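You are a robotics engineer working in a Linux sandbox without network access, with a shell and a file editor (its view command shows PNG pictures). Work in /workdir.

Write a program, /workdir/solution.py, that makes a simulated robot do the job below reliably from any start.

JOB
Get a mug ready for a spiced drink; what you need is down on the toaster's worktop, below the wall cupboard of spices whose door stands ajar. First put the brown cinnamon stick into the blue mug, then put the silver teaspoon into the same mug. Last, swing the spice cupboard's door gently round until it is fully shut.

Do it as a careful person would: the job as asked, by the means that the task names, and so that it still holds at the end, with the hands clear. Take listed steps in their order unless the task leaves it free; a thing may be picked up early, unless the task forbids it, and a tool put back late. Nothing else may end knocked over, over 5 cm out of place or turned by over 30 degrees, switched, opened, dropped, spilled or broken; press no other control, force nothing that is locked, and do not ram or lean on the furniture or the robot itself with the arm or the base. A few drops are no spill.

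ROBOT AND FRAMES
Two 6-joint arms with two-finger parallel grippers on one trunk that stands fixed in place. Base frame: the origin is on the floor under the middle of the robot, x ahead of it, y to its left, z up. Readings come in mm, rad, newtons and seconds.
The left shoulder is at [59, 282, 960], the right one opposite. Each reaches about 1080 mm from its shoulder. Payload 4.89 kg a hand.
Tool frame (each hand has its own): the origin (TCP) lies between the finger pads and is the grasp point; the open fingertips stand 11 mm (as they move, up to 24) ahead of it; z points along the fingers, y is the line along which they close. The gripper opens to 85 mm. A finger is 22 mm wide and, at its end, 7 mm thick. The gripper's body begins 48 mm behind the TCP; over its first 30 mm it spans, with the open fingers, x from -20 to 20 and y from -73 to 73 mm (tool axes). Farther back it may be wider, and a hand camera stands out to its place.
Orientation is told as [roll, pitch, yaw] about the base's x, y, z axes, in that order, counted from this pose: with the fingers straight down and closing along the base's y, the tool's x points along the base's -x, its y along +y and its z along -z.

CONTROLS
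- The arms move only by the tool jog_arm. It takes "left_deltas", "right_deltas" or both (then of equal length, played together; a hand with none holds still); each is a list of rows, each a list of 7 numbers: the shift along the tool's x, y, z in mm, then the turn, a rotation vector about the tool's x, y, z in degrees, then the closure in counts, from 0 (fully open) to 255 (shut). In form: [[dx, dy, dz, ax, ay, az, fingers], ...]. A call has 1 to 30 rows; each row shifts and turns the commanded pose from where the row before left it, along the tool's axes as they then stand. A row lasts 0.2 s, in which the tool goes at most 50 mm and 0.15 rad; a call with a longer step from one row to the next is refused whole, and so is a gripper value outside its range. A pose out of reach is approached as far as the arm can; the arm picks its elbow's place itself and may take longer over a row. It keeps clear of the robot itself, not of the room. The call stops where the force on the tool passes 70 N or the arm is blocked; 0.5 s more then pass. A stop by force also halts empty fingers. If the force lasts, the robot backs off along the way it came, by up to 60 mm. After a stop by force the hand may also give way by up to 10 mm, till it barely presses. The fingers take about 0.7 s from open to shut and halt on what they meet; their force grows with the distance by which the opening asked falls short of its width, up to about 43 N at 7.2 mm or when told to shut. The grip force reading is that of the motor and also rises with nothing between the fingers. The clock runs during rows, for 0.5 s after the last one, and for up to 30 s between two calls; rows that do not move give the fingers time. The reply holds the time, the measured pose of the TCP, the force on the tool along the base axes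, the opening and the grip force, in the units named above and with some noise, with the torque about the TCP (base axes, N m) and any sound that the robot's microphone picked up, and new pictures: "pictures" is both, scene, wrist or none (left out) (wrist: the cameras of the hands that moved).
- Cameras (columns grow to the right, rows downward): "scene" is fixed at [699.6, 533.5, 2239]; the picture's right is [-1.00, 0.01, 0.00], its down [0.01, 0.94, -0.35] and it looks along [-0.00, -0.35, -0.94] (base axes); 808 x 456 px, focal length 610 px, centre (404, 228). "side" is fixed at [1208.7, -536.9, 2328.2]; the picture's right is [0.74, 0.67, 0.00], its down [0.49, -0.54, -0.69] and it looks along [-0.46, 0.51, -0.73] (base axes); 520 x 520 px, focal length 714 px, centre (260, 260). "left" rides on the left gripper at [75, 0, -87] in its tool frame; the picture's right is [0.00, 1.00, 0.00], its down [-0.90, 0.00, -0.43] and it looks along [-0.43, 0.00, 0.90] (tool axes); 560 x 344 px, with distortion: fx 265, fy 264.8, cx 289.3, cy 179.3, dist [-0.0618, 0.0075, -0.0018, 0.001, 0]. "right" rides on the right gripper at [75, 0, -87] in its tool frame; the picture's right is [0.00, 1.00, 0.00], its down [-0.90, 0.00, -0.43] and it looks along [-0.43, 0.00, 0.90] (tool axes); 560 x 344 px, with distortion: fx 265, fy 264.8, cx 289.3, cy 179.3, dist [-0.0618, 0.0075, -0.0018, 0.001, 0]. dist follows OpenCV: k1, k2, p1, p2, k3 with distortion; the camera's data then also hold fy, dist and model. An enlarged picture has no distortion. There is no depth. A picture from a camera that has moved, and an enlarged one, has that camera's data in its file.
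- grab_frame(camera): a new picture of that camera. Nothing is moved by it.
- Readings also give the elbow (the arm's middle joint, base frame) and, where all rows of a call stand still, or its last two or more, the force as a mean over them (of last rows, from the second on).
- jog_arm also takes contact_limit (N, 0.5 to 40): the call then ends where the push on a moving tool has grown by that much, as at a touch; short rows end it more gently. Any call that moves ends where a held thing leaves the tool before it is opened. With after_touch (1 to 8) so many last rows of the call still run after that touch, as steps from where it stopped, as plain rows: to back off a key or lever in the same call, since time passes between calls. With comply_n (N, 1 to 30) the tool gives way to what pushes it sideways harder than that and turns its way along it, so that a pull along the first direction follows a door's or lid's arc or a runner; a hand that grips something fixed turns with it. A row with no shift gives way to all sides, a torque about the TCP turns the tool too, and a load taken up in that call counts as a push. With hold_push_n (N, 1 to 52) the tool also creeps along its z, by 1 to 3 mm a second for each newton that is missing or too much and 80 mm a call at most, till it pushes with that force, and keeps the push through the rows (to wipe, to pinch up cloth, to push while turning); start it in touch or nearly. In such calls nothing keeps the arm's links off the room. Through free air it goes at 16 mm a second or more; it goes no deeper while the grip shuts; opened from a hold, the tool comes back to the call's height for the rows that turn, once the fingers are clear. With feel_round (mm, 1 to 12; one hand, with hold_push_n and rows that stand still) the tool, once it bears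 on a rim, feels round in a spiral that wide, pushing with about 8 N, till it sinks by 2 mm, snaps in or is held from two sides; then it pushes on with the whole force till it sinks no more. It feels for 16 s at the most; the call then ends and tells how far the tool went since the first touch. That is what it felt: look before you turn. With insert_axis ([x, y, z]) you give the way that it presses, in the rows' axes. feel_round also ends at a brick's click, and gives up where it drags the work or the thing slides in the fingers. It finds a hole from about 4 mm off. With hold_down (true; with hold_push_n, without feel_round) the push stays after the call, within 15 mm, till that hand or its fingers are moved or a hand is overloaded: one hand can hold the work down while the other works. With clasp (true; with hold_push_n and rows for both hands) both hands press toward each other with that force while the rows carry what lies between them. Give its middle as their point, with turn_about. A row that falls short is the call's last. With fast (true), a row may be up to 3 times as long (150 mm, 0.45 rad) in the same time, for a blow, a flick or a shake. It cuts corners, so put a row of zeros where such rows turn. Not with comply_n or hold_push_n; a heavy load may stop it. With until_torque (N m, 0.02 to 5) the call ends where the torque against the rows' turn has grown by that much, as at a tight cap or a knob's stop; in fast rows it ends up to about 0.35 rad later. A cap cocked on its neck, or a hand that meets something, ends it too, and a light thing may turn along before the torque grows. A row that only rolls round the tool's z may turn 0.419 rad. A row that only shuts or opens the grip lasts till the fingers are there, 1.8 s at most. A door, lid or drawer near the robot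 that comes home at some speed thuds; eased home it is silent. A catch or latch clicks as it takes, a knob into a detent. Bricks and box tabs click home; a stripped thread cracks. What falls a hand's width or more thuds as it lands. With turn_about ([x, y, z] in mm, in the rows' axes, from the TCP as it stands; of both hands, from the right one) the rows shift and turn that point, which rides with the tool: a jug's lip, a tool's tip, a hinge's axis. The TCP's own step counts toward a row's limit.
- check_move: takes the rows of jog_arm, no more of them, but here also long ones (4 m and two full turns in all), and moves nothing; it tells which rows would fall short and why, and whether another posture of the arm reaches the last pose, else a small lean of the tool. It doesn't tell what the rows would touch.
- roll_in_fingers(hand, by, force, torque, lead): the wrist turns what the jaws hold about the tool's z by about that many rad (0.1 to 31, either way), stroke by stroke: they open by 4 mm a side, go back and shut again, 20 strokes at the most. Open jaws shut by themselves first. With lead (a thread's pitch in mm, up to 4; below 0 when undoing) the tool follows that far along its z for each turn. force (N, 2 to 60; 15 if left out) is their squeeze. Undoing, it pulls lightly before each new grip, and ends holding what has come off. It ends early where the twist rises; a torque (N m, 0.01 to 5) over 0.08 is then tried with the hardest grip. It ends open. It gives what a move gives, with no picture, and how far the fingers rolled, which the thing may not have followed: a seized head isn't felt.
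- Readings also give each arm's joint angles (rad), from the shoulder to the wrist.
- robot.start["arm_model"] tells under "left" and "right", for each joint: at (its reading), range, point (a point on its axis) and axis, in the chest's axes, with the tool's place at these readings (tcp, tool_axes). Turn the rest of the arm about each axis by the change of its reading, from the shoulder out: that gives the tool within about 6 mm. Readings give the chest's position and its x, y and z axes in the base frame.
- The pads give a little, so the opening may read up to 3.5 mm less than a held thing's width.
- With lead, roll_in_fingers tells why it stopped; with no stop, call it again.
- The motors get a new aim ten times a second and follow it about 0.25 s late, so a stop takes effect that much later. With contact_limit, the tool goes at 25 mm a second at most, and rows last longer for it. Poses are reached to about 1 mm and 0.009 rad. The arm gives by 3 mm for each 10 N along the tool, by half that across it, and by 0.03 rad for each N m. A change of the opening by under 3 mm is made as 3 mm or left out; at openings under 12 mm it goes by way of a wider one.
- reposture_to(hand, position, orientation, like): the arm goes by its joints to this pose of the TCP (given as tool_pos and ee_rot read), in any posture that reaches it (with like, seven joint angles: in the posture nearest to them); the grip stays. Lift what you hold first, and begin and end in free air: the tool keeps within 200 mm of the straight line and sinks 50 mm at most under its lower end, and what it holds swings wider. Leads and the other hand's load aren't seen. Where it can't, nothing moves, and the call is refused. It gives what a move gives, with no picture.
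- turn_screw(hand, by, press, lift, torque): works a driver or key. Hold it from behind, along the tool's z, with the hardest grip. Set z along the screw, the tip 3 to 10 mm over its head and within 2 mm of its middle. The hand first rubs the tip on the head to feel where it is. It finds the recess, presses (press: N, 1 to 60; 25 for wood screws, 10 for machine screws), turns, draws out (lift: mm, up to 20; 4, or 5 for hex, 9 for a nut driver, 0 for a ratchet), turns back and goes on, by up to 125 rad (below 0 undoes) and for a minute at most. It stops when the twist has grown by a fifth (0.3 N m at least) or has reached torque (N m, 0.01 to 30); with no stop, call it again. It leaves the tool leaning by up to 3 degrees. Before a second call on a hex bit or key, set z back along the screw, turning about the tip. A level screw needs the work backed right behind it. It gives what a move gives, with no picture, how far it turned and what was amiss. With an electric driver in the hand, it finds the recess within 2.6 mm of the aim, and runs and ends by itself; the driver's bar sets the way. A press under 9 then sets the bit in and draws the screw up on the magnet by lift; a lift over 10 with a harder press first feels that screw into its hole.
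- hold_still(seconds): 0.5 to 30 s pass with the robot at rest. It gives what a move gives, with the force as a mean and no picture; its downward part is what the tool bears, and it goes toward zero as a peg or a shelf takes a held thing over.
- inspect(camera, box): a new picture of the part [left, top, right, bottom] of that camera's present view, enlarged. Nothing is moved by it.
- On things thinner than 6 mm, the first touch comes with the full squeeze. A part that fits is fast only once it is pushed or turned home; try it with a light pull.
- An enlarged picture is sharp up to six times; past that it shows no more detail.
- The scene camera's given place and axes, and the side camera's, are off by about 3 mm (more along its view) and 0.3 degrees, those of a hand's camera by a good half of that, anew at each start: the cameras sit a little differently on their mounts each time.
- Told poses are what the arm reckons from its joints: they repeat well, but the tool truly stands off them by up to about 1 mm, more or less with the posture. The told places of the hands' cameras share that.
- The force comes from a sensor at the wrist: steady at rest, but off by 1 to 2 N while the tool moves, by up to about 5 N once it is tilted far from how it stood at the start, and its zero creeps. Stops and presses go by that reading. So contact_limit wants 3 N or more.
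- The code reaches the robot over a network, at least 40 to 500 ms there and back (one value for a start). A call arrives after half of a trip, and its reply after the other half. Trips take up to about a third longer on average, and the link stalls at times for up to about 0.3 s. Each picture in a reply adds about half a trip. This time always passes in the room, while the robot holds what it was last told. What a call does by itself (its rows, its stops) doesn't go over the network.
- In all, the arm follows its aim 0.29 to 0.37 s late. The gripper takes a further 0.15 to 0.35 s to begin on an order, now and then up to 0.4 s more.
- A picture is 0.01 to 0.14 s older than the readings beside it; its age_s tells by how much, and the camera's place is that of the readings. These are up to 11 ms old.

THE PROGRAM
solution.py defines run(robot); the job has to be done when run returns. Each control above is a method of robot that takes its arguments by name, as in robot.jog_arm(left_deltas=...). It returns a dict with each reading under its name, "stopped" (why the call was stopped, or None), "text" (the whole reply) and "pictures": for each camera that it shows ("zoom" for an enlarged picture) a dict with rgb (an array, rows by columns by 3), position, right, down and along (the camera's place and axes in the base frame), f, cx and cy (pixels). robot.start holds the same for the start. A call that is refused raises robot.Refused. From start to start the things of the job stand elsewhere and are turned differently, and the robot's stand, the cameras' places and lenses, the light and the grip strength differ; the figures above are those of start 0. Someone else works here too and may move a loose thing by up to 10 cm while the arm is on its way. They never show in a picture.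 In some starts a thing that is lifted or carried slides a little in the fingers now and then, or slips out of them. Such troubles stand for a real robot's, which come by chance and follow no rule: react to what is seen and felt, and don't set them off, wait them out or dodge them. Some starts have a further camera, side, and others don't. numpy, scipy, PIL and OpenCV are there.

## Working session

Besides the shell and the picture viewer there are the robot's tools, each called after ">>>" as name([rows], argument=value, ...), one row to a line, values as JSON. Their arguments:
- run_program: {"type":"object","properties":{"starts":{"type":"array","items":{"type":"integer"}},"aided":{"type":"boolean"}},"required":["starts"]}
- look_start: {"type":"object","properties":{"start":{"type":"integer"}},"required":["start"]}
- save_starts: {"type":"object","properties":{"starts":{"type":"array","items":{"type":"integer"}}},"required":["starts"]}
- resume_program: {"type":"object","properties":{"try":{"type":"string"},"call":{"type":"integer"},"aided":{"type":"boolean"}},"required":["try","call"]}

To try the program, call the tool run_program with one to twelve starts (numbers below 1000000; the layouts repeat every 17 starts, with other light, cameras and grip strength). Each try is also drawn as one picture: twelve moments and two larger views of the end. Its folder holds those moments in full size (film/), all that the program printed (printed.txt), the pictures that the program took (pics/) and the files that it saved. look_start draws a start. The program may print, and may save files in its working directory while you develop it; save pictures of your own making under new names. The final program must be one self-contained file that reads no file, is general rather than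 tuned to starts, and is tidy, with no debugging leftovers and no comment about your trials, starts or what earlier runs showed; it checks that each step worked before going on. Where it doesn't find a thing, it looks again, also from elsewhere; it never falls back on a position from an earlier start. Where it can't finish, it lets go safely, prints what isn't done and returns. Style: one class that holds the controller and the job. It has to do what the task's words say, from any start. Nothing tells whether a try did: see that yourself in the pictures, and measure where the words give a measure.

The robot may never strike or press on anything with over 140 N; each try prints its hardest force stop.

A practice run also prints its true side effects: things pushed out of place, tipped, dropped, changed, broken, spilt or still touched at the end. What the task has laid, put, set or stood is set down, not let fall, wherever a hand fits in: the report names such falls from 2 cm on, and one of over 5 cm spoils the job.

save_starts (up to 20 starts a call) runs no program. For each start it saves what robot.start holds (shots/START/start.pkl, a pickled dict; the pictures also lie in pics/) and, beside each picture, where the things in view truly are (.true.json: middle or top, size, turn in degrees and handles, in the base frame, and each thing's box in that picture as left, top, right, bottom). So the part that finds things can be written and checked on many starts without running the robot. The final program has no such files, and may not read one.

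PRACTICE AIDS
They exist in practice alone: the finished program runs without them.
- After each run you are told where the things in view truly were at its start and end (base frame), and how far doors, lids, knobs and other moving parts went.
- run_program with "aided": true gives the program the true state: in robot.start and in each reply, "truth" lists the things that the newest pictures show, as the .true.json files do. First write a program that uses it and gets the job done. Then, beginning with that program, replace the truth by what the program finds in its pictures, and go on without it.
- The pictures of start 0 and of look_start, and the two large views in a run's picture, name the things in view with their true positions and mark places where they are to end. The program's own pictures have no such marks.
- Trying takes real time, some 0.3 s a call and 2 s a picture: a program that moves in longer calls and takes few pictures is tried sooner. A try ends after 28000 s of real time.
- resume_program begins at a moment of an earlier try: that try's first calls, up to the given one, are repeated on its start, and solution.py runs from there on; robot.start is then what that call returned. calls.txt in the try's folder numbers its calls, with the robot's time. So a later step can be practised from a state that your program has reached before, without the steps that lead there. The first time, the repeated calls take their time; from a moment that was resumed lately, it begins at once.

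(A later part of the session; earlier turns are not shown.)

```bash
cd /workdir && wc -l main.py dev.py && sed -n 1,330p main.py
```

```text
  939 main.py
   57 dev.py
  996 total
"""Put the cinnamon stick and then the teaspoon into the blue mug, and shut the spice cupboard.

A pose is (x, y, z, heading, lean): the TCP, the way the hand faces, and how far the fingers are
raised from straight down toward that way. The pads always stay upright, so a thing gripped by its
tail with a leaning hand hangs tip down once the hand leans the other way.
Lengths are in mm, angles in rad.
"""
from itertools import product
from math import comb

import cv2
import numpy as np
from scipy.ndimage import map_coordinates
from scipy.optimize import least_squares, minimize
from scipy.spatial.transform import Rotation

UP = np.array([0.0, 0.0, 1.0])
RISE = np.array([0.0, 0.0, 1.0, 0.0, 0.0])
LAP = np.array([0.0, 0.0, 0.0, 2 * np.pi, 0.0])

# The kitchen, measured from the worktop's corner by the cooker: u along the front edge, w to the wall.
TOP = 910.0
WORKTOP = np.array([500.0, 345.0])
# Where the wood ends, as first point, last point and inward way: front, cooker, far end, toaster's foot.
EDGES = np.array([[[20, -6], [450, -6], [0, 1]], [[-9, 20], [-9, 330], [1, 0]],
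                  [[498, 50], [498, 345], [-1, 0]], [[220, 343], [320, 343], [0, -1]]], float)
FURNITURE = np.array([
    [[132, 345, TOP], [460, 530, 1100]],     # toaster
    [[-8, 415, TOP], [100, 525, 1165]],      # jar
    [[20, 360, 1240], [550, 700, 2100]],     # spice cupboard
    [[-620, 310, 1440], [22, 700, 2100]],    # hood
    [[-620, -60, 0], [-5, 700, 930]],        # cooker
    [[-620, 300, TOP], [-60, 700, 1090]],    # pans on its back burners
    [[-620, 640, 0], [1500, 800, 2400]],     # wall
])
HINGE = np.array([545.0, 345.0])
DOOR_WIDTH, DOOR_THICK, DOOR_FOOT, DOOR_HEAD = 517.0, 18.0, 1310.0, 2036.0
DOOR_PARTS = np.array([
    [[0, -DOOR_THICK, DOOR_FOOT], [DOOR_WIDTH, 0, DOOR_HEAD]],
    [[461, 0, 1340], [481, 36, 1595]],       # handle
])

MUG, STICK, SPOON = "blue mug", "cinnamon stick", "teaspoon"
MUG_RADIUS, MUG_WALL, MUG_FLOOR, MUG_RIM, MUG_HANDLE = 39.0, 4.0, TOP + 6, TOP + 92, 78.0
CIRCLE = np.radians(np.arange(0.0, 360.0, 4.0))
# The middle line of the mug's handle, as distance from the mug's axis and height.
HANDLE_LINE = np.array([[48, 79], [56, 79], [64, 78], [71, 71], [73, 62], [73, 52], [73, 42], [71, 33],
                        [64, 26], [56, 25], [48, 25]]) + [0.0, TOP]
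LENGTH = {STICK: 75.0, SPOON: 135.0}
AXIS_HEIGHT = {STICK: 4.5, SPOON: 4.0}
# Half width at distances from the tip, the end that goes into the mug first.
OUTLINE = {
    STICK: ([0, 75], [5.2, 5.2]),
    SPOON: ([0, 4, 12, 22, 32, 40, 46, 70, 100, 122, 131, 135], [1, 7, 11.5, 13, 11, 6, 2.6, 2.6, 4.5, 6, 5, 1]),
}
# Grips: distances from the tail, and leans of the hand in degrees, the best ones first.
GRIPS = {STICK: ([8], [-50, -42, -34, -25, -15]), SPOON: ([16, 26], [-20, -30, -10, 0])}
# The opening asked for a hold; the stick is brittle and gets a light squeeze.
SQUEEZE = {STICK: 7.0, SPOON: 0.0}

PAD_HALF, PAD_THICK, TIP = 11.0, 7.0, 24.5
SHUT, LOOSE, OPEN = 0.0, 20.0, 30.0
HOVER = 40.0
# The hand camera's place, and a line of sight that passes well clear of the fingers (tool frame).
CAMERA, SIGHT = np.array([75.0, 0.0, -87.0]), np.array([-0.3, 0.0, 0.954])


class SpicedMug:
    """The controller of the left arm and the job that it does."""

    def __init__(self, robot):
        self.robot = robot
        self.state = robot.start
        self.rng = np.random.default_rng(0)
        self.gap = float(self.reading("gripper_width"))
        self.heading = 0.0
        self.clicked = False
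        self.load = self.picked_at = None
        self.corner = self.room = self.door = None
        self.waiting = [STICK, SPOON]
        self.places, self.seen_from = {}, {}
        self.handle_votes = np.zeros(len(CIRCLE))
        self.other_arm = np.array(self.state["right_tool_pos"]) + np.array([[[-450, -90, -30], [110, 90, 600]]])
        self.read_arm()

    # ---------------------------------------------------------------- arm and hand

    def read_arm(self):
        """Take the link lengths from the arm's model."""
        model = self.state["arm_model"]["left"]
        point, across = np.array(model["point"]), np.array(model["axis"][1])
        offset = (point - point[0]) @ across
        flat = point - np.outer(offset, across)
        down = np.array(model["tool_axes"][2])
        self.base = self.state["chest position"] + point[0]
        self.upper_side, self.fore_side, self.wrist_side = offset[2], offset[3], offset[5]
        self.upper = np.linalg.norm(flat[3] - flat[2])
        self.fore = np.linalg.norm(flat[4] - flat[3])
        self.link = np.linalg.norm(np.cross(point[6] - point[5], down))
        self.tool = (np.array(model["tcp"]) - point[5]) @ down

    @staticmethod
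    def way(angle):
        """Level unit vectors at these angles."""
        return np.stack([np.cos(angle), np.sin(angle), np.zeros_like(angle)], -1)

    @staticmethod
    def bearing(vector):
        return np.arctan2(vector[1], vector[0])

    @staticmethod
    def wrap(angle):
        return (angle + np.pi) % (2 * np.pi) - np.pi

    @classmethod
    def axes(cls, poses):
        """The tool's x, y and z, as rows."""
        ahead, lean = cls.way(poses[..., 3]), poses[..., 4:5]
        return np.stack([-np.cos(lean) * ahead - np.sin(lean) * UP, np.cross(UP, ahead),
                         np.sin(lean) * ahead - np.cos(lean) * UP], -2)

    def reading(self, name):
        return np.array(self.state[f"left_{name}"], float)

    def tool_axes(self):
        return (Rotation.from_euler("xyz", self.reading("ee_rot")).as_matrix() * [-1, 1, -1]).T

    def pose(self):
        """The measured pose, with the heading counted through from the last one."""
        _, y, z = self.tool_axes()
        heading = self.heading + self.wrap(self.bearing(y) - np.pi / 2 - self.heading)
        return np.array([*self.reading("tool_pos"), heading, np.arctan2(z @ self.way(heading), -z[2])])

    def arm_balls(self, poses, axes):
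        """Centres and radii of balls that cover the arm, and how much play its joints have left."""
        wrist = poses[:, :3] - self.tool * axes[:, 2]
        reach = wrist - self.base
        span = np.maximum(np.hypot(reach[:, 0], reach[:, 1]), abs(self.wrist_side) + 1)
        yaw = self.bearing(reach.T) - np.arcsin(self.wrist_side / span)
        ahead, across = self.way(yaw), self.way(yaw + np.pi / 2)
        link = np.cross(axes[:, 2], across)
        bend = np.linalg.norm(link, axis=1)
        link /= np.maximum(bend, 1e-6)[:, None]
        knuckle = wrist - self.link * link
        out, high = ((knuckle - self.base) * ahead).sum(1), knuckle[:, 2] - self.base[2]
        far = np.hypot(out, high)
        lift = np.arctan2(high, out) + np.arccos(
            np.clip((self.upper ** 2 + far ** 2 - self.fore ** 2) / (2 * self.upper * far), -1, 1))
        elbow = self.base + self.upper * (np.cos(lift)[:, None] * ahead + np.sin(lift)[:, None] * UP)
        fore_end = knuckle + (self.fore_side - self.wrist_side) * across
        twist = np.arctan2(-(link * axes[:, 1]).sum(1), -(link * axes[:, 0]).sum(1))
        twist = poses[:, 3] - yaw + self.wrap(twist - poses[:, 3] + yaw)
        play = np.min([4 * (168 - np.degrees(abs(twist))), 2 * (np.degrees(np.arcsin(np.minimum(bend, 1))) - 20),
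                       self.upper + self.fore - 5 - far, far - 250], 0)
        centres = [wrist + (knuckle - wrist) * t for t in (0.4, 0.8, 1.22)]
        centres += [knuckle + (fore_end - knuckle) * t for t in (0.35, 0.7, 1.1)]
        centres += [fore_end + (elbow + self.fore_side * across - fore_end) * t for t in np.linspace(0, 1, 9)]
        centres += [elbow + self.upper_side * across]
        return np.stack(centres, 1), np.array([46] * 13 + [55, 65, 75]), play

    @classmethod
    def hand_balls(cls, gap, load):
        """Balls (x, y, z, radius) that cover the hand and its load, in the tool frame."""
        half = gap / 2
        back = 13 * (max(half - 5, 0) / 37.5) ** 2
        finger = [(side * x, half + y, z - back, r) for side in (-1, 1) for x, y, z, r in (
            (6, 3.5, 19, 6.5), (5.5, 5, 8, 7.5), (5, 6, -3, 8), (5, 9, -14, 10), (10, 7, -27, 11), (5, 24, -23, 10.5))]
        finger += [(0, 39 + 0.6 * half, -42, 15), (0, 54 + 0.2 * half, -63, 15), (0, 12 + half / 2, -52, 22),
                   (0, 22, -82, 25)]
        body = [(0, 0, z, 43) for z in (-118, -150, -185, -222, -262)]
        body += [(-40, 0, -100, 28), (80, 0, -98, 21), (52, 0, -112, 12)]
        balls = np.array(finger + [(x, -y, z, r) for x, y, z, r in finger] + body)
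        return balls if load is None else np.vstack([balls, cls.load_balls(*load)])

    @staticmethod
    def load_balls(name, tip, tail):
        """Balls that cover the held stick or spoon."""
        at = np.linspace(5, LENGTH[name] - 5, int(LENGTH[name] / 9))
        side = np.maximum(np.interp(at, *OUTLINE[name]) - 5.5, 0)
        line = tip + np.outer(at / LENGTH[name], tail - tip)
        wide = side > 1
        shift = np.outer(side[wide], [0, 1, 0])
        centres = np.vstack([line[~wide], line[wide] + shift, line[wide] - shift])
        return np.c_[centres, np.full(len(centres), 5.5)]

    def balls(self, poses, gap, load):
        """Centres and radii of the balls of hand, load and arm for a list of poses, and the joints' play."""
        axes, hand = self.axes(poses), self.hand_balls(gap, load)
        arm, arm_radii, play = self.arm_balls(poses, axes)
        return np.concatenate([poses[:, None, :3] + hand[:, :3] @ axes, arm], 1), np.r_[hand[:, 3], arm_radii], play

    # ---------------------------------------------------------------- the room

    def set_room(self, x, y, angle):
        """Place the kitchen by the middle of the worktop and the way of its front edge."""
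        self.room = np.array([self.way(angle), self.way(angle + np.pi / 2), UP])
        self.corner = np.array([x, y, 0]) - np.append(WORKTOP / 2, 0) @ self.room

    def to_room(self, points):
        return (points - self.corner) @ self.room.T

    def from_room(self, u, w, z):
        return self.corner + np.stack(np.broadcast_arrays(u, w, z), -1) @ self.room

    def door_axes(self, angle):
        """Rows: from the hinge to the free edge, out of the door's face, and up."""
        cos, sin = np.cos(angle), np.sin(angle)
        return np.array([[-cos, -sin, 0], [sin, -cos, 0], [0, 0, 1]]) @ self.room

    @staticmethod
    def box_distance(points, boxes):
        """Signed distance to the nearest of some upright boxes."""
        parts = [np.ascontiguousarray(points[..., i], np.float32) for i in range(3)]
        nearest = np.inf
        for low, high in np.asarray(boxes, np.float32):
            x, y, z = (np.maximum(a - part, part - b) for a, b, part in zip(low, high, parts))
            outside = np.sqrt(np.maximum(x, 0) ** 2 + np.maximum(y, 0) ** 2 + np.maximum(z, 0) ** 2)
            nearest = np.minimum(nearest, outside + np.minimum(np.maximum(np.maximum(x, y), z), 0))
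        return nearest

    @staticmethod
    def segment_distance(points, first, last):
        """Distance to segments, and how far along them the nearest points lie (0 to 1)."""
        along = last - first
        part = np.clip(((points - first) * along).sum(-1) / ((along ** 2).sum(-1) + 1e-9), 0, 1)
        return np.linalg.norm(first + part[..., None] * along - points, axis=-1), part

    def mug_distance(self, points, hollow):
        """Distance to the mug's wall alone, or to all of it; an unseen mug may stand anywhere."""
        over = points[..., 2] - MUG_RIM
        if MUG not in self.places:
            return over
        offset = points - self.places[MUG]
        radius = np.hypot(offset[..., 0], offset[..., 1])
        out = abs(radius - MUG_RADIUS + MUG_WALL / 2) - MUG_WALL / 2 if hollow else radius - MUG_RADIUS
        body = np.hypot(np.maximum(out, 0), np.maximum(over, 0)) + np.minimum(np.maximum(out, over), 0)
        if SPOON not in self.waiting:
            body = np.minimum(body, np.hypot(radius, over) - 80)
        if self.handle_votes.max() < 0.1:
            return np.minimum(body, np.hypot(np.maximum(abs(radius - 60) - 18, 0), np.maximum(over + 8, 0)))
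        way = CIRCLE[self.handle_votes.argmax()]
        local = offset @ np.array([self.way(way), self.way(way + np.pi / 2), UP]).T
        return np.minimum(body, self.box_distance(local, [[[MUG_RADIUS, -10, TOP], [MUG_HANDLE, 10, MUG_RIM - 6]]]))

    def clearance(self, poses, gap, load=None, hollow=False, door=None):
        """For each pose the room left to furniture and joint limits, to the mug, and to the worktop."""
        centres, radii, play = self.balls(poses.reshape(-1, 5), gap, load)
        at_door = (centres - self.from_room(*HINGE, 0.0)) @ self.door_axes(self.door if door is None else door).T
        height = centres[..., 2] - TOP
        fixed = np.min([self.box_distance(self.to_room(centres), FURNITURE), self.box_distance(at_door, DOOR_PARTS),
                        self.box_distance(centres, self.other_arm), np.where(radii > 12, height + 10, np.inf)], 0)
        rooms = np.minimum(fixed, play[:, None] + radii), self.mug_distance(centres, hollow), height
        return np.array([(room - radii).min(1).reshape(poses.shape[:-1]) for room in rooms])

    def room_to_grip(self, poses, name):
        """For each pose on the worktop the room that the open hand has there and on its way down."""
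        stack = poses[:, None] + np.outer([0, HOVER / 2, HOVER], RISE)
        far, mug, _ = self.clearance(stack, OPEN).min(-1)
        room = np.minimum(far, mug + 4)
        centres, radii, _ = self.balls(poses, OPEN, None)
        for other in set(self.places) - {MUG, name}:
            distance, part = self.segment_distance(centres, *self.places[other] + (TOP + AXIS_HEIGHT[other]) * UP)
            room = np.minimum(room, (distance - np.interp(part * LENGTH[other], *OUTLINE[other]) - radii).min(1) + 8)
        return room

    # ---------------------------------------------------------------- planning

    @staticmethod
    def curve(knots, count):
        """Poses along Bezier curves."""
        order, t = knots.shape[-2] - 1, np.linspace(0, 1, count)[:, None]
        k = np.arange(order + 1)
        return (np.array([comb(order, i) for i in k]) * t ** k * (1 - t) ** (order - k)) @ knots

    def plan(self, start, goal):
        """A smooth free path, or None; what is carried stays low and well over the worktop."""
        def room_left(poses):
            return self.clearance(poses, self.gap, self.load).min(0)

        def wanted(poses, margin):
            tails = [end + 0.25 * np.linalg.norm((poses - pose) * [1, 1, 1, 150, 150], axis=-1)
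                     for end, pose in zip(ends, (start, goal))]
            return np.minimum(np.minimum(*tails), margin)

        def cost(knots):
            poses = self.curve(knots, 36)
            steps = np.linalg.norm(np.diff(poses, axis=1) * [1, 1, 1, 150, 200], axis=-1)
            lack = np.maximum(wanted(poses, 28) - room_left(poses), 0)
            toll = 1 + 0.15 * lack + 0.03 * lack ** 2
            if self.load is not None:
                middle = self.to_room(poses[..., :3] + (self.load[1] + self.load[2]) / 2 @ self.axes(poses))
                outside = np.maximum(abs(middle[..., :2] - WORKTOP / 2) - WORKTOP / 2 + 90, 0).sum(-1)
                toll += outside / 25 + (middle[..., 2] - TOP) / 60
            return ((steps + 3) * (toll[:, 1:] + toll[:, :-1])).sum(1)

        ends = room_left(np.array([start, goal]))
        if ends[1] < 4:
            return None
        straight = np.linspace(start, goal, 6)
        size = min(1.0, np.linalg.norm((goal - start) * [1, 1, 1, 150, 150]) / 300 + 0.03)
        for boldness in (size, 1.0, 1.5, 2.0, 2.0):
            best, mean = straight, straight
            spread = boldness * np.outer([0, 1, 1, 1, 1, 0], [110, 110, 110, 0.6, 0.5])
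            for _ in range(14):
                noise = self.rng.normal(size=(70, 6, 5)) + self.rng.normal(size=(70, 1, 5))
                knots = np.concatenate([[best], mean + 0.7 * noise * spread])
                elite = knots[np.argsort(cost(knots))[:8]]
                best, mean, spread = elite[0], elite.mean(0), 0.45 * spread + 0.6 * elite.std(0)
            path = self.curve(best, 200)
            if (room_left(path) > wanted(path, 20) - 4).all():
                return path
        return None

    def insertion(self, load):
        """The best path from over the mug to where the load's tip stands on its floor, and its cost."""
        _, tip, tail = load
        mug = self.places[MUG]
        slant = np.arctan2(tip[0] - tail[0], tip[2] - tail[2])
        facing = self.bearing(mug - self.base)

        def paths(*choices):
            turn, steep, swing, short, shift = (choice[..., None] for choice in np.broadcast_arrays(*choices))
            t = np.linspace(1, 0, 7)
            heading, lean = np.broadcast_arrays(facing + turn, slant + steep + swing * t - np.pi / 2)
            poses = np.concatenate([np.zeros(lean.shape + (3,)), heading[..., None], lean[..., None]], -1)
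            height = (MUG_FLOOR + 2 + short) * (1 - t) + (MUG_RIM + 25) * t
            foot = mug - (shift * (1 - t ** 2))[..., None] * self.way(heading) + height[..., None] * UP
            poses[..., :3] = foot - tip @ self.axes(poses)
            return poses
```

```bash
cd /workdir && sed -n 330,700p main.py
```

```text
        steep, swing, short = np.array(list(product(np.radians([56, 62, 69, 76, 83, 90]),
                                                    np.radians([0, 20, 40]), [0, 7, 14]))).T[..., None]
        shifts = np.arange(-12, 25, 3.0)
        wall = self.clearance(paths(0.0, steep, swing, short, shifts), LOOSE - 2, load, hollow=True)[1].min(-1)
        shift = shifts[np.argmax(wall - 0.02 * abs(shifts), 1)][:, None]
        turn = np.radians(np.arange(-105, 106, 15))
        poses = paths(turn, steep, swing, short, shift)
        far, wall, _ = self.clearance(poses, LOOSE - 2, load, hollow=True).min(-1)
        cost = (3 * np.maximum(9 - wall, 0) + np.maximum(32 - far, 0) + 4 * abs(turn) + 12 * steep + 6 * swing
                + 1.5 * short + 1e3 * ((far < 14) | (wall < 3)))
        best = np.unravel_index(np.argmin(cost), cost.shape)
        return poses[best], cost[best]

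    def grip(self, name, ends, inset, lean, skew=0.0, backward=False):
        """The pose with the pads' lowest corner on the worktop beside the thing, and the load that it gives."""
        tip, tail = ends
        along = (tail - tip) / LENGTH[name]
        facing = self.bearing(tail - self.base)
        pose = np.array([0, 0, 0, facing + self.wrap(self.bearing(along) + skew + np.pi * backward - facing), lean])
        axes = self.axes(pose)
        corner = np.array([np.clip(100 * lean, -PAD_HALF, PAD_HALF), 0, TIP])
        pose[:3] = tail - inset * along + TOP * UP - corner @ axes
        level = np.array([np.cos(lean), 0, -np.sin(lean)]) * (-1 if backward else 1)
        held = corner + (AXIS_HEIGHT[name] - 1) * axes[:, 2]
        return pose, (name, held + (LENGTH[name] - inset) * level, held - inset * level)

    def rank_grips(self, name, choices):
        """Of choices (cost, inset, lean, skew, backward) those that have room, as (cost, pose, load), best first."""
        ends = self.places[name]
        options = [(choice[0], *self.grip(name, side, *choice[1:])) for choice in choices
                   for side in ([ends, ends[::-1]] if name == STICK else [ends])]
        options = [(cost + 5 * abs(pose[3] + lap * LAP[3] - self.bearing(pose - np.append(self.base, [0, 0]))),
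                    pose + lap * LAP, load) for cost, pose, load in options for lap in (-1, 0, 1)]
        rooms = self.room_to_grip(np.array([pose for _, pose, _ in options]), name) if options else []
        return sorted(((cost + 1.5 * max(27 - room, 0), pose, load) for (cost, pose, load), room in zip(options, rooms)
                       if room > 10), key=lambda option: option[0])

    def tail_grips(self, name):
        """Grips by the tail with which the thing can be stood in the mug."""
        insets, leans = GRIPS[name]
        choices = []
        for inset, lean in product(insets, np.radians(leans)):
            at_mug = self.insertion(self.grip(name, self.places[name], inset, lean)[1])[1]
            cost = at_mug + inset - insets[0] + 25 * abs(lean - np.radians(leans[0]))
            choices += [(cost + 100 * abs(skew), inset, lean, skew, False)
                        for skew in np.radians([0, -7, 7, -14, 14]) if at_mug < 1e3]
        return self.rank_grips(name, choices)

    def middle_grips(self, name):
        """Any grips that will do to move the thing to a better place."""
        insets = (12, 25, 37) if name == STICK else (16, 35, 55, 75)
        return self.rank_grips(name, [
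            (abs(inset - insets[2]) / 4 + 25 * abs(lean) + 100 * abs(skew), inset, lean, skew, backward)
            for inset, lean, skew, backward in product(insets, np.radians([0, -15, -30, -45, 15, 30]),
                                                       np.radians([0, -14, 14, -26, 26]), (False, True))])

    def better_place(self, pose, load):
        """Where to lay down what is gripped at this pose, so that it can be taken by its tail; or None."""
        name, tip, tail = load
        insets, leans = GRIPS[name]
        options = []
        for u, w, turn in product(range(120, 401, 70), range(90, 231, 70), np.radians(range(-180, 181, 30))):
            down = pose + [0, 0, 0, turn, 0]
            down[:2] = (self.from_room(u, w, 0.0) - (tip + tail) / 2 @ self.axes(down))[:2]
            ends = (down[:3] + np.array([tip, tail]) @ self.axes(down)) * [1, 1, 0]
            apart = [self.segment_distance(point, *ends)[0] for other in set(self.places) - {name}
                     for point in np.atleast_2d(self.places[other])]
            if min(apart, default=np.inf) > MUG_HANDLE + 15:
                options.append([down, self.grip(name, ends, insets[0], np.radians(leans[0]))[0]])
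        if not options:
            return None
        options = np.array(options)
        room = self.room_to_grip(options.reshape(-1, 5), name).reshape(-1, 2).min(1)
        cost = 20 * np.maximum(30 - room, 0) + np.linalg.norm((options[:, 0] - pose) * [1, 1, 1, 80, 0], axis=1)
        return options[cost.argmin(), 0] if room[cost.argmin()] > 12 else None

    def viewpoint(self, spot, distance, turns, leans):
        """A free pose from which the hand camera sees the spot; the first turn and lean (degrees) are the best."""
        turn, lean, away = np.array(list(product(np.radians(turns), np.radians(leans), (1, 0.85, 1.15, 1.3)))).T
        poses = np.c_[np.zeros((len(turn), 3)), self.bearing(spot - self.base) + turn, lean]
        poses[:, :3] = spot - np.einsum("ni,nij->nj", CAMERA + distance * np.outer(away, SIGHT), self.axes(poses))
        room = self.clearance(poses, self.gap, self.load).min(0)
        cost = 3 * np.maximum(35 - room, 0) + 20 * (abs(turn - turn[0]) + 2 * abs(lean - lean[0]) + abs(away - 1))
        return poses[np.argmin(cost)]

    def at_door(self, angle, off, reach, turn, share, lean):
        """The pose with the shut fingertips this far off the door's face, when the door is open by that angle."""
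        along, out, _ = self.door_axes(angle)
        pose = np.array([0, 0, 0, self.bearing(self.room[1]) + turn + share * max(angle, 0), lean])
        x, y, z = self.axes(pose)
        off += PAD_HALF * abs(x @ out) + PAD_THICK * abs(y @ out)
        pose[:3] = self.from_room(*HINGE, DOOR_FOOT + 60) + reach * along + off * out - TIP * z
        return pose

    def door_hold(self):
        """The way to hold the hand (reach, turn, share of the door's swing, lean) that leaves it the most room."""
        holds = list(product((400, 350), np.radians([0, 15, -15]), (0.2, 0.5, 0.8), np.radians([70, 85, 55])))
        room = np.min([self.clearance(np.array([self.at_door(angle, 40, *hold) for hold in holds]), SHUT, door=angle)
                       for angle in np.linspace(0, self.door, 6)], (0, 1))
        return holds[np.argmax(np.minimum(room, 35) - 0.05 * np.arange(len(holds)))]

    # ---------------------------------------------------------------- pictures

    @staticmethod
    def project(picture, points):
        """Columns and rows of points in a picture, and whether it holds them."""
        local = (points - picture["position"]) @ np.array([picture[key] for key in ("right", "down", "along")]).T
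        x, y = (np.clip(local[..., i] / np.maximum(local[..., 2], 1e-6), -2, 2) for i in (0, 1))
        k1, k2, p1, p2, k3 = picture.get("dist", np.zeros(5))
        r2 = x * x + y * y
        gain = 1 + r2 * (k1 + r2 * (k2 + r2 * k3))
        column = picture["cx"] + picture["f"] * (x * gain + 2 * p1 * x * y + p2 * (r2 + 2 * x * x))
        row = picture["cy"] + picture.get("fy", picture["f"]) * (y * gain + p1 * (r2 + 2 * y * y) + 2 * p2 * x * y)
        height, width = picture["rgb"].shape[:2]
        inside = (column > 1) & (column < width - 2) & (row > 1) & (row < height - 2)
        return column.astype(np.float32) - 0.5, row.astype(np.float32) - 0.5, inside

    def colours(self, picture, points):
        """Log colours of a hand picture at a grid of points, and which of these the hand leaves in sight."""
        column, row, clear = self.project(picture, points)
        rgb = cv2.remap(picture["rgb"].astype(np.float32), column, row, cv2.INTER_LINEAR)
        balls = self.hand_balls(float(self.reading("gripper_width")), self.load)
        balls = balls[balls[:, 2] > CAMERA[2]]
        centres = self.reading("tool_pos") + balls[:, :3] @ self.tool_axes() - picture["position"]
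        rays = (points - picture["position"]).astype(np.float32)
        rays /= np.linalg.norm(rays, axis=-1, keepdims=True)
        for centre, radius in zip(centres.astype(np.float32), balls[:, 3]):
            clear &= rays @ centre < np.sqrt(centre @ centre - (radius + 2) ** 2)
        return np.log(rgb + 12), clear

    @staticmethod
    def tint(picture, channel, share):
        """A percentile of log(red / channel) over the picture's lighter half; the wood sets the high ones."""
        logs = np.log(picture["rgb"][::2, ::2] + 12.0)
        lit = logs[logs[..., 1] >= np.median(logs[..., 1])]
        return np.percentile(lit[:, 0] - lit[:, channel], share)

    def woodiness(self, picture, points):
        """How much like pale wood the picture is at these points (0 to 1), and which of them are in sight."""
        logs, clear = self.colours(picture, points)
        grey, wood = self.tint(picture, 2, [15, 90])
        warm = (logs[..., 0] - logs[..., 2] - grey) / max(wood - grey, 0.1) * 1.3 - 0.15
        light = (logs[..., 1] - np.log(np.percentile(picture["rgb"][..., 1], 90) + 12) + 1.3) / 0.5
        return np.clip(warm, 0, 1) * np.clip(light, 0, 1), clear

    def blueness(self, picture, points):
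        """How much like the mug's glaze the picture is at these points (0 to 1), and which of them are in sight."""
        logs, clear = self.colours(picture, points)
        blue = (self.tint(picture, 2, 80) - logs[..., 0] + logs[..., 2] - 0.24) / 0.32
        return np.where(clear, np.clip(blue, 0, 1), 0.3), clear

    def on_mug(self, picture, points, margin):
        """Which points fall on the mug's body in this picture."""
        camera = np.array(picture["position"])
        slopes = (points - camera)[..., :2] / np.minimum((points - camera)[..., 2:], -1)
        foot, head = (camera[:2] + slopes * (z - camera[2]) for z in (TOP, MUG_RIM + margin))
        return self.segment_distance(self.places[MUG][:2], foot, head)[0] < MUG_RADIUS + margin

    @staticmethod
    def grid(low, high, cell):
        return np.stack(np.meshgrid(np.arange(low[0], high[0], cell), np.arange(low[1], high[1], cell)), -1)

    @staticmethod
    def match(field, grid, points, weights, turns):
        """Fit a template of weighted points to a map: its score, place and angle."""
        origin, cell = grid[0, 0], grid[0, 1, 0] - grid[0, 0, 0]
        field = field.astype(np.float32)
        coarse, step = cv2.blur(field, (2, 2))[::2, ::2], 2 * cell
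        size = np.linalg.norm(points, axis=1).max()
        reach = int(size / step) + 1

        def turned(angle):
            return points @ np.array([[np.cos(angle), np.sin(angle)], [-np.sin(angle), np.cos(angle)]])

        def misfit(guess):
            at = (turned(guess[2] / size) + guess[:2] - origin) / cell
            return -map_coordinates(field, at.T[::-1], order=1) @ weights

        peaks = []
        for angle in turns:
            kernel = np.zeros((2 * reach + 1,) * 2, np.float32)
            np.add.at(kernel, tuple(np.rint(turned(angle) / step).astype(int).T[::-1] + reach), weights)
            _, peak, _, at = cv2.minMaxLoc(cv2.filter2D(coarse, -1, kernel, borderType=cv2.BORDER_CONSTANT))
            peaks.append((-peak, *(origin + step * np.array(at)), angle * size))
        fits = [minimize(misfit, peak[1:], method="Nelder-Mead",
                         options=dict(initial_simplex=peak[1:] + step * np.eye(4, 3), xatol=0.1, fatol=1e-4))
                for peak in sorted(peaks)[:3]]
        best = min(fits, key=lambda fit: fit.fun)
        return -best.fun, best.x[:2], best.x[2] / size

    def find_worktop(self, picture):
        """Set the room's frame by the worktop's outline; tells whether that was in the picture."""
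        grid = self.grid((100, -600), (1300, 900), 5.0)
        wood, clear = self.woodiness(picture, np.dstack([grid, np.full(grid.shape[:2], TOP)]))
        depths = np.array([-30, -20, -10, 10, 20, 30])
        bands = [np.linspace(first, last, 50) + depth * inward for depth in depths for first, last, inward in EDGES[:3]]
        score, middle, angle = self.match(np.where(clear, wood, 0.5), grid, np.vstack(bands) - WORKTOP / 2,
                                          np.repeat(np.sign(depths), 150) / 450, np.radians(np.arange(-120, 61, 3)))
        self.set_room(*middle, angle)
        marks = []
        for first, last, inward in EDGES:
            strip = np.linspace(first, last, 50)[:, None] + np.arange(-26, 27.0)[:, None] * inward
            points = self.from_room(strip[..., 0], strip[..., 1], TOP)
            wood, clear = self.woodiness(picture, points)
            rise = np.gradient(cv2.blur(wood, (5, 3)), axis=1)
            good = clear.all(1) & (wood[:, -8:].mean(1) > wood.min(1) + 0.35)
            marks += [(*point[:2], *inward, first @ inward) for point in points[np.arange(50), rise.argmax(1)][good]]
        if score < 0.3 or len(marks) < 40:
            return False
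        marks = np.array(marks)

        def gaps(guess):
            self.set_room(*guess[:2], guess[2] / 300)
            return ((marks[:, :2] - self.corner[:2]) @ self.room[:2, :2].T * marks[:, 2:4]).sum(1) - marks[:, 4]

        gaps(least_squares(gaps, [*middle, 300 * angle], loss="soft_l1", f_scale=3.0).x)
        return True

    def find_door(self, picture, least):
        """The door's opening, no less than this, whose outline lies best on the scene picture's edges; or None."""
        angles = np.arange(least, np.radians(100), 0.008)
        logs = cv2.GaussianBlur(np.log(picture["rgb"] + np.float32(20)), (0, 0), 1.2)
        slopes = np.stack([cv2.Sobel(logs, -1, 1, 0), cv2.Sobel(logs, -1, 0, 1)], -1) / 8
        lines = [np.linspace((DOOR_WIDTH, side, DOOR_FOOT), end, 60) for side in (0, -DOOR_THICK)
                 for end in ((DOOR_WIDTH, side, DOOR_HEAD), (100, side, DOOR_FOOT))]
        points = np.array([lines @ self.door_axes(angle) for angle in angles]) + self.from_room(*HINGE, 0.0)
        column, row, inside = self.project(picture, points)
        along = np.stack([column[..., -1:] - column[..., :1], row[..., -1:] - row[..., :1]], -1)
        along /= np.linalg.norm(along, axis=-1, keepdims=True) + 1e-6
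        across = along[..., ::-1] * [1, -1]
        fit = 0
        for shift in range(-6, 7):
            at = np.rint(np.stack([column, row], -1) + shift * across).astype(int)
            slope = slopes[at[..., 1].clip(0, logs.shape[0] - 1), at[..., 0].clip(0, logs.shape[1] - 1)]
            step, drift = (((slope * way[..., None, :]).sum(-1) ** 2).sum(-1) for way in (across, along))
            edge = inside * step / (step + 30 * drift + 0.03 ** 2)
            fit = np.maximum(fit, edge.mean(-1) * (1 - (shift / 9) ** 2))
        fit = fit.mean(-1)
        return angles[fit.argmax()] if fit.max() > 0.33 else None

    def find_mug(self, picture, grid):
        """The score and place of the best blue ring at the height of the mug's rim, and what is in sight there."""
        blue, clear = self.blueness(picture, self.from_room(grid[..., 0], grid[..., 1], MUG_RIM))
        radii, weights = (15, 27, 31, 36.5, 38, 43.5), np.array([-0.1, -0.2, -0.3, 0.5, 0.5, -0.3])
        rings = np.vstack([radius * self.way(CIRCLE)[:, :2] for radius in radii])
        score, place, _ = self.match(blue, grid, rings, np.repeat(weights, len(CIRCLE)) / len(CIRCLE), [0.0])
        return score, self.from_room(*place, 0.0), clear

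    def contrasts(self, picture, grid):
        """How much lighter, warmer and redder than the wood round it each spot is, and which spots are in sight."""
        points = self.from_room(grid[..., 0], grid[..., 1], TOP + 4)
        logs, clear = self.colours(picture, points)
        clear &= (grid > 4).all(-1) & (grid[..., 0] < WORKTOP[0] - 6)
        for part in (0.0, 0.15, 0.3, 0.45, 0.6):
            clear &= self.box_distance(self.to_room(points + part * (picture["position"] - points)), FURNITURE[:2]) > 10
        blue = self.tint(picture, 2, 80) - logs[..., 0] + logs[..., 2] > 0.6
        clear &= cv2.dilate(np.uint8(blue), np.ones((7, 7))) == 0
        if MUG in self.places:
            clear &= ~self.on_mug(picture, points, 4)
        shades = np.dstack([logs[..., 1], logs[..., 0] - logs[..., 2], logs[..., 0] - logs[..., 1]])
        plain = clear.astype(np.float32)
        for size in (61, 41, 31):
            sums = cv2.blur(cv2.blur(np.dstack([shades * plain[..., None], plain]), (size, size)), (size, size))
            light, warmth, red = np.moveaxis(shades - sums[..., :3] / (sums[..., 3:] + 1e-6), -1, 0)
            plain = clear / (1 + (light / 0.12) ** 4 + (warmth / 0.06) ** 4)
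        return light, warmth, red, clear

    def find_lying(self, name, grid, light, warmth, red, clear):
        """The score and the (tip, tail) of the best match for the stick or the spoon on the worktop."""
        field, halo = np.clip(red / 0.2 - 0.4, 0, 1), 0.5
        if name == SPOON:
            steel = np.linalg.norm([np.maximum(light, 0) / 0.2, np.minimum(light + 0.12, 0) / 0.45,
                                    np.minimum(warmth, 0) / 0.12], axis=0)
            steel = np.float32(np.clip(steel - 0.15, 0, 1) * (1 - field) * clear)
            field = cv2.morphologyEx(steel, cv2.MORPH_CLOSE, cv2.getStructuringElement(cv2.MORPH_ELLIPSE, (11, 11)))
            halo = 2.0
        half = LENGTH[name] / 2
        shape = self.grid((-half - 12, -24), (half + 12.1, 24.1), 1.5).reshape(-1, 2)
        beyond = np.hypot(np.maximum(abs(shape[:, 0]) - half, 0),
                          np.maximum(abs(shape[:, 1]) - np.interp(shape[:, 0] + half, *OUTLINE[name]), 0))
        inner, outer = beyond <= halo, (beyond > halo + 1) & (beyond < halo + 8)
        weights = inner / inner.sum() - 0.8 * outer / outer.sum()
        known = name in self.places
        believed = self.bearing(np.diff(self.to_room(self.places[name]), axis=0)[0]) if known else 0.0
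        fits = [self.match(np.where(clear, field, 0.3), grid, shape[inner | outer], weights[inner | outer],
                           believed + flip + np.radians(np.arange(-90, 90, 5)))
                for flip in ([0, np.pi] if name == SPOON else [0])]
        score, middle, angle = fits[-1] if fits[-1][0] > fits[0][0] + 0.06 * known else fits[0]
        return score, self.from_room(*middle, 0.0) + np.outer([-half, half], self.way(angle) @ self.room)

    def update(self, name, picture, score, place, sight):
        """Weigh a new match against what is known; sight tells how much of the thing at a place the picture shows."""
        moved = name not in self.places or np.abs(place - self.places[name]).max() > 15
        if score > 0.38 and sight(place) > 0.5 or score > 0.3 and not moved and sight(place) > 0.7:
            distance = np.linalg.norm(np.atleast_2d(place).mean(0) + TOP * UP - picture["position"]) / sight(place)
            if moved or distance < 1.3 * self.seen_from[name]:
                self.places[name], self.seen_from[name] = place, distance
            if moved and name == MUG:
                self.handle_votes[:] = 0
            return True
        if moved and name in self.places and sight(self.places[name]) > 0.7:
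            del self.places[name]
        return False

    def observe(self, picture=None):
        """Update the places of the mug and the lying things by a hand picture; gives it, and the names seen in it."""
        picture = picture or self.robot.grab_frame(camera="left")["pictures"]["left"]
        grid, seen = self.grid((-50, -50), WORKTOP + (50, 90), 1.0), []

        def share(clear, points):
            cells = (self.to_room(points)[:, :2] - grid[0, 0]).T[::-1]
            return map_coordinates(np.float32(clear), cells, order=0).mean()

        score, place, clear = self.find_mug(picture, grid)
        if self.update(MUG, picture, score, place, lambda at: share(clear, at + MUG_RADIUS * self.way(CIRCLE))):
            seen.append(MUG)
            handles = self.places[MUG] + self.way(CIRCLE)[:, None] * HANDLE_LINE[:, :1] + HANDLE_LINE[:, 1:] * UP
            self.handle_votes += ((self.blueness(picture, handles)[0] - 0.3) * ~self.on_mug(picture, handles, 3)).mean(1)
        lying = [name for name in self.waiting if self.load is None or name != self.load[0]]
        maps = self.contrasts(picture, grid) if lying else None
        for name in lying:
            score, ends = self.find_lying(name, grid, *maps)
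            if self.update(name, picture, score, ends, lambda at: share(maps[-1], np.linspace(*at, 20))):
                seen.append(name)
        return picture, seen

    def shows_in_mug(self, name, picture):
        """Whether a picture from over the mug shows the stick's brown in it, or the spoon's handle across its rim."""
        def rings(radii):
            return self.places[MUG] + MUG_RIM * UP + np.multiply.outer(radii, self.way(np.radians(np.arange(360.0))))

        if name == STICK:
            logs, clear = self.colours(picture, rings(np.sqrt(np.linspace(1, 33 ** 2, 30))))
            return (clear & (logs[..., 0] - logs[..., 1] > self.tint(picture, 1, 80) + 0.12)).mean() > 0.015
        blue, clear = self.blueness(picture, rings(np.arange(33.0, 42.0)))
        covered = clear.all(0) & (blue.max(0) < 0.6)
        return np.convolve(np.tile(covered, 2), np.ones(8), "valid").max() == 8

    # ---------------------------------------------------------------- moving

    def jog(self, rows, **options):
        self.state = self.robot.jog_arm(left_deltas=[[*map(float, row), round(255 - 3 * self.gap)] for row in rows],
                                        **options)
        self.heading = self.pose()[3]
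        self.clicked |= "click" in str(self.state.get("heard"))
        return self.state["stopped"]

    def set_gap(self, gap):
        self.gap = gap
        self.jog(np.zeros((4, 6)))

    def holding(self):
        return self.load is not None and self.gap + 1 < self.reading("gripper_width") < 16

    def follow(self, path, step=26.0, **options):
        """Go along a path, at most a step a row and easing in and out of long ones; tells why the arm stopped."""
        path = np.vstack([self.pose(), path])
        moves = np.diff(path, axis=0)
        lengths = np.maximum(np.linalg.norm(moves[:, :3], axis=1), 260 * np.linalg.norm(moves[:, 3:], axis=1))
        done = np.r_[0, np.cumsum(lengths + 1e-6)]
        calls = int(np.ceil(done[-1] / (26 * step)))
        count = int(np.ceil(done[-1] / calls / step)) + (4 if step > 8 else 0)
        pace = np.minimum(np.minimum(np.arange(count), np.arange(count)[::-1]) + 1, 3 if step > 8 else 1)
        for call in range(calls):
            marks = done[-1] * (call + np.cumsum(pace) / pace.sum()) / calls
            place, axes, rows = self.reading("tool_pos"), self.tool_axes(), []
            for pose in np.stack([np.interp(marks, done, column) for column in path.T], 1):
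                turn = Rotation.from_matrix(axes @ self.axes(pose).T).as_rotvec(degrees=True)
                rows.append([*axes @ (pose[:3] - place), *turn])
                place, axes = pose[:3], self.axes(pose)
```

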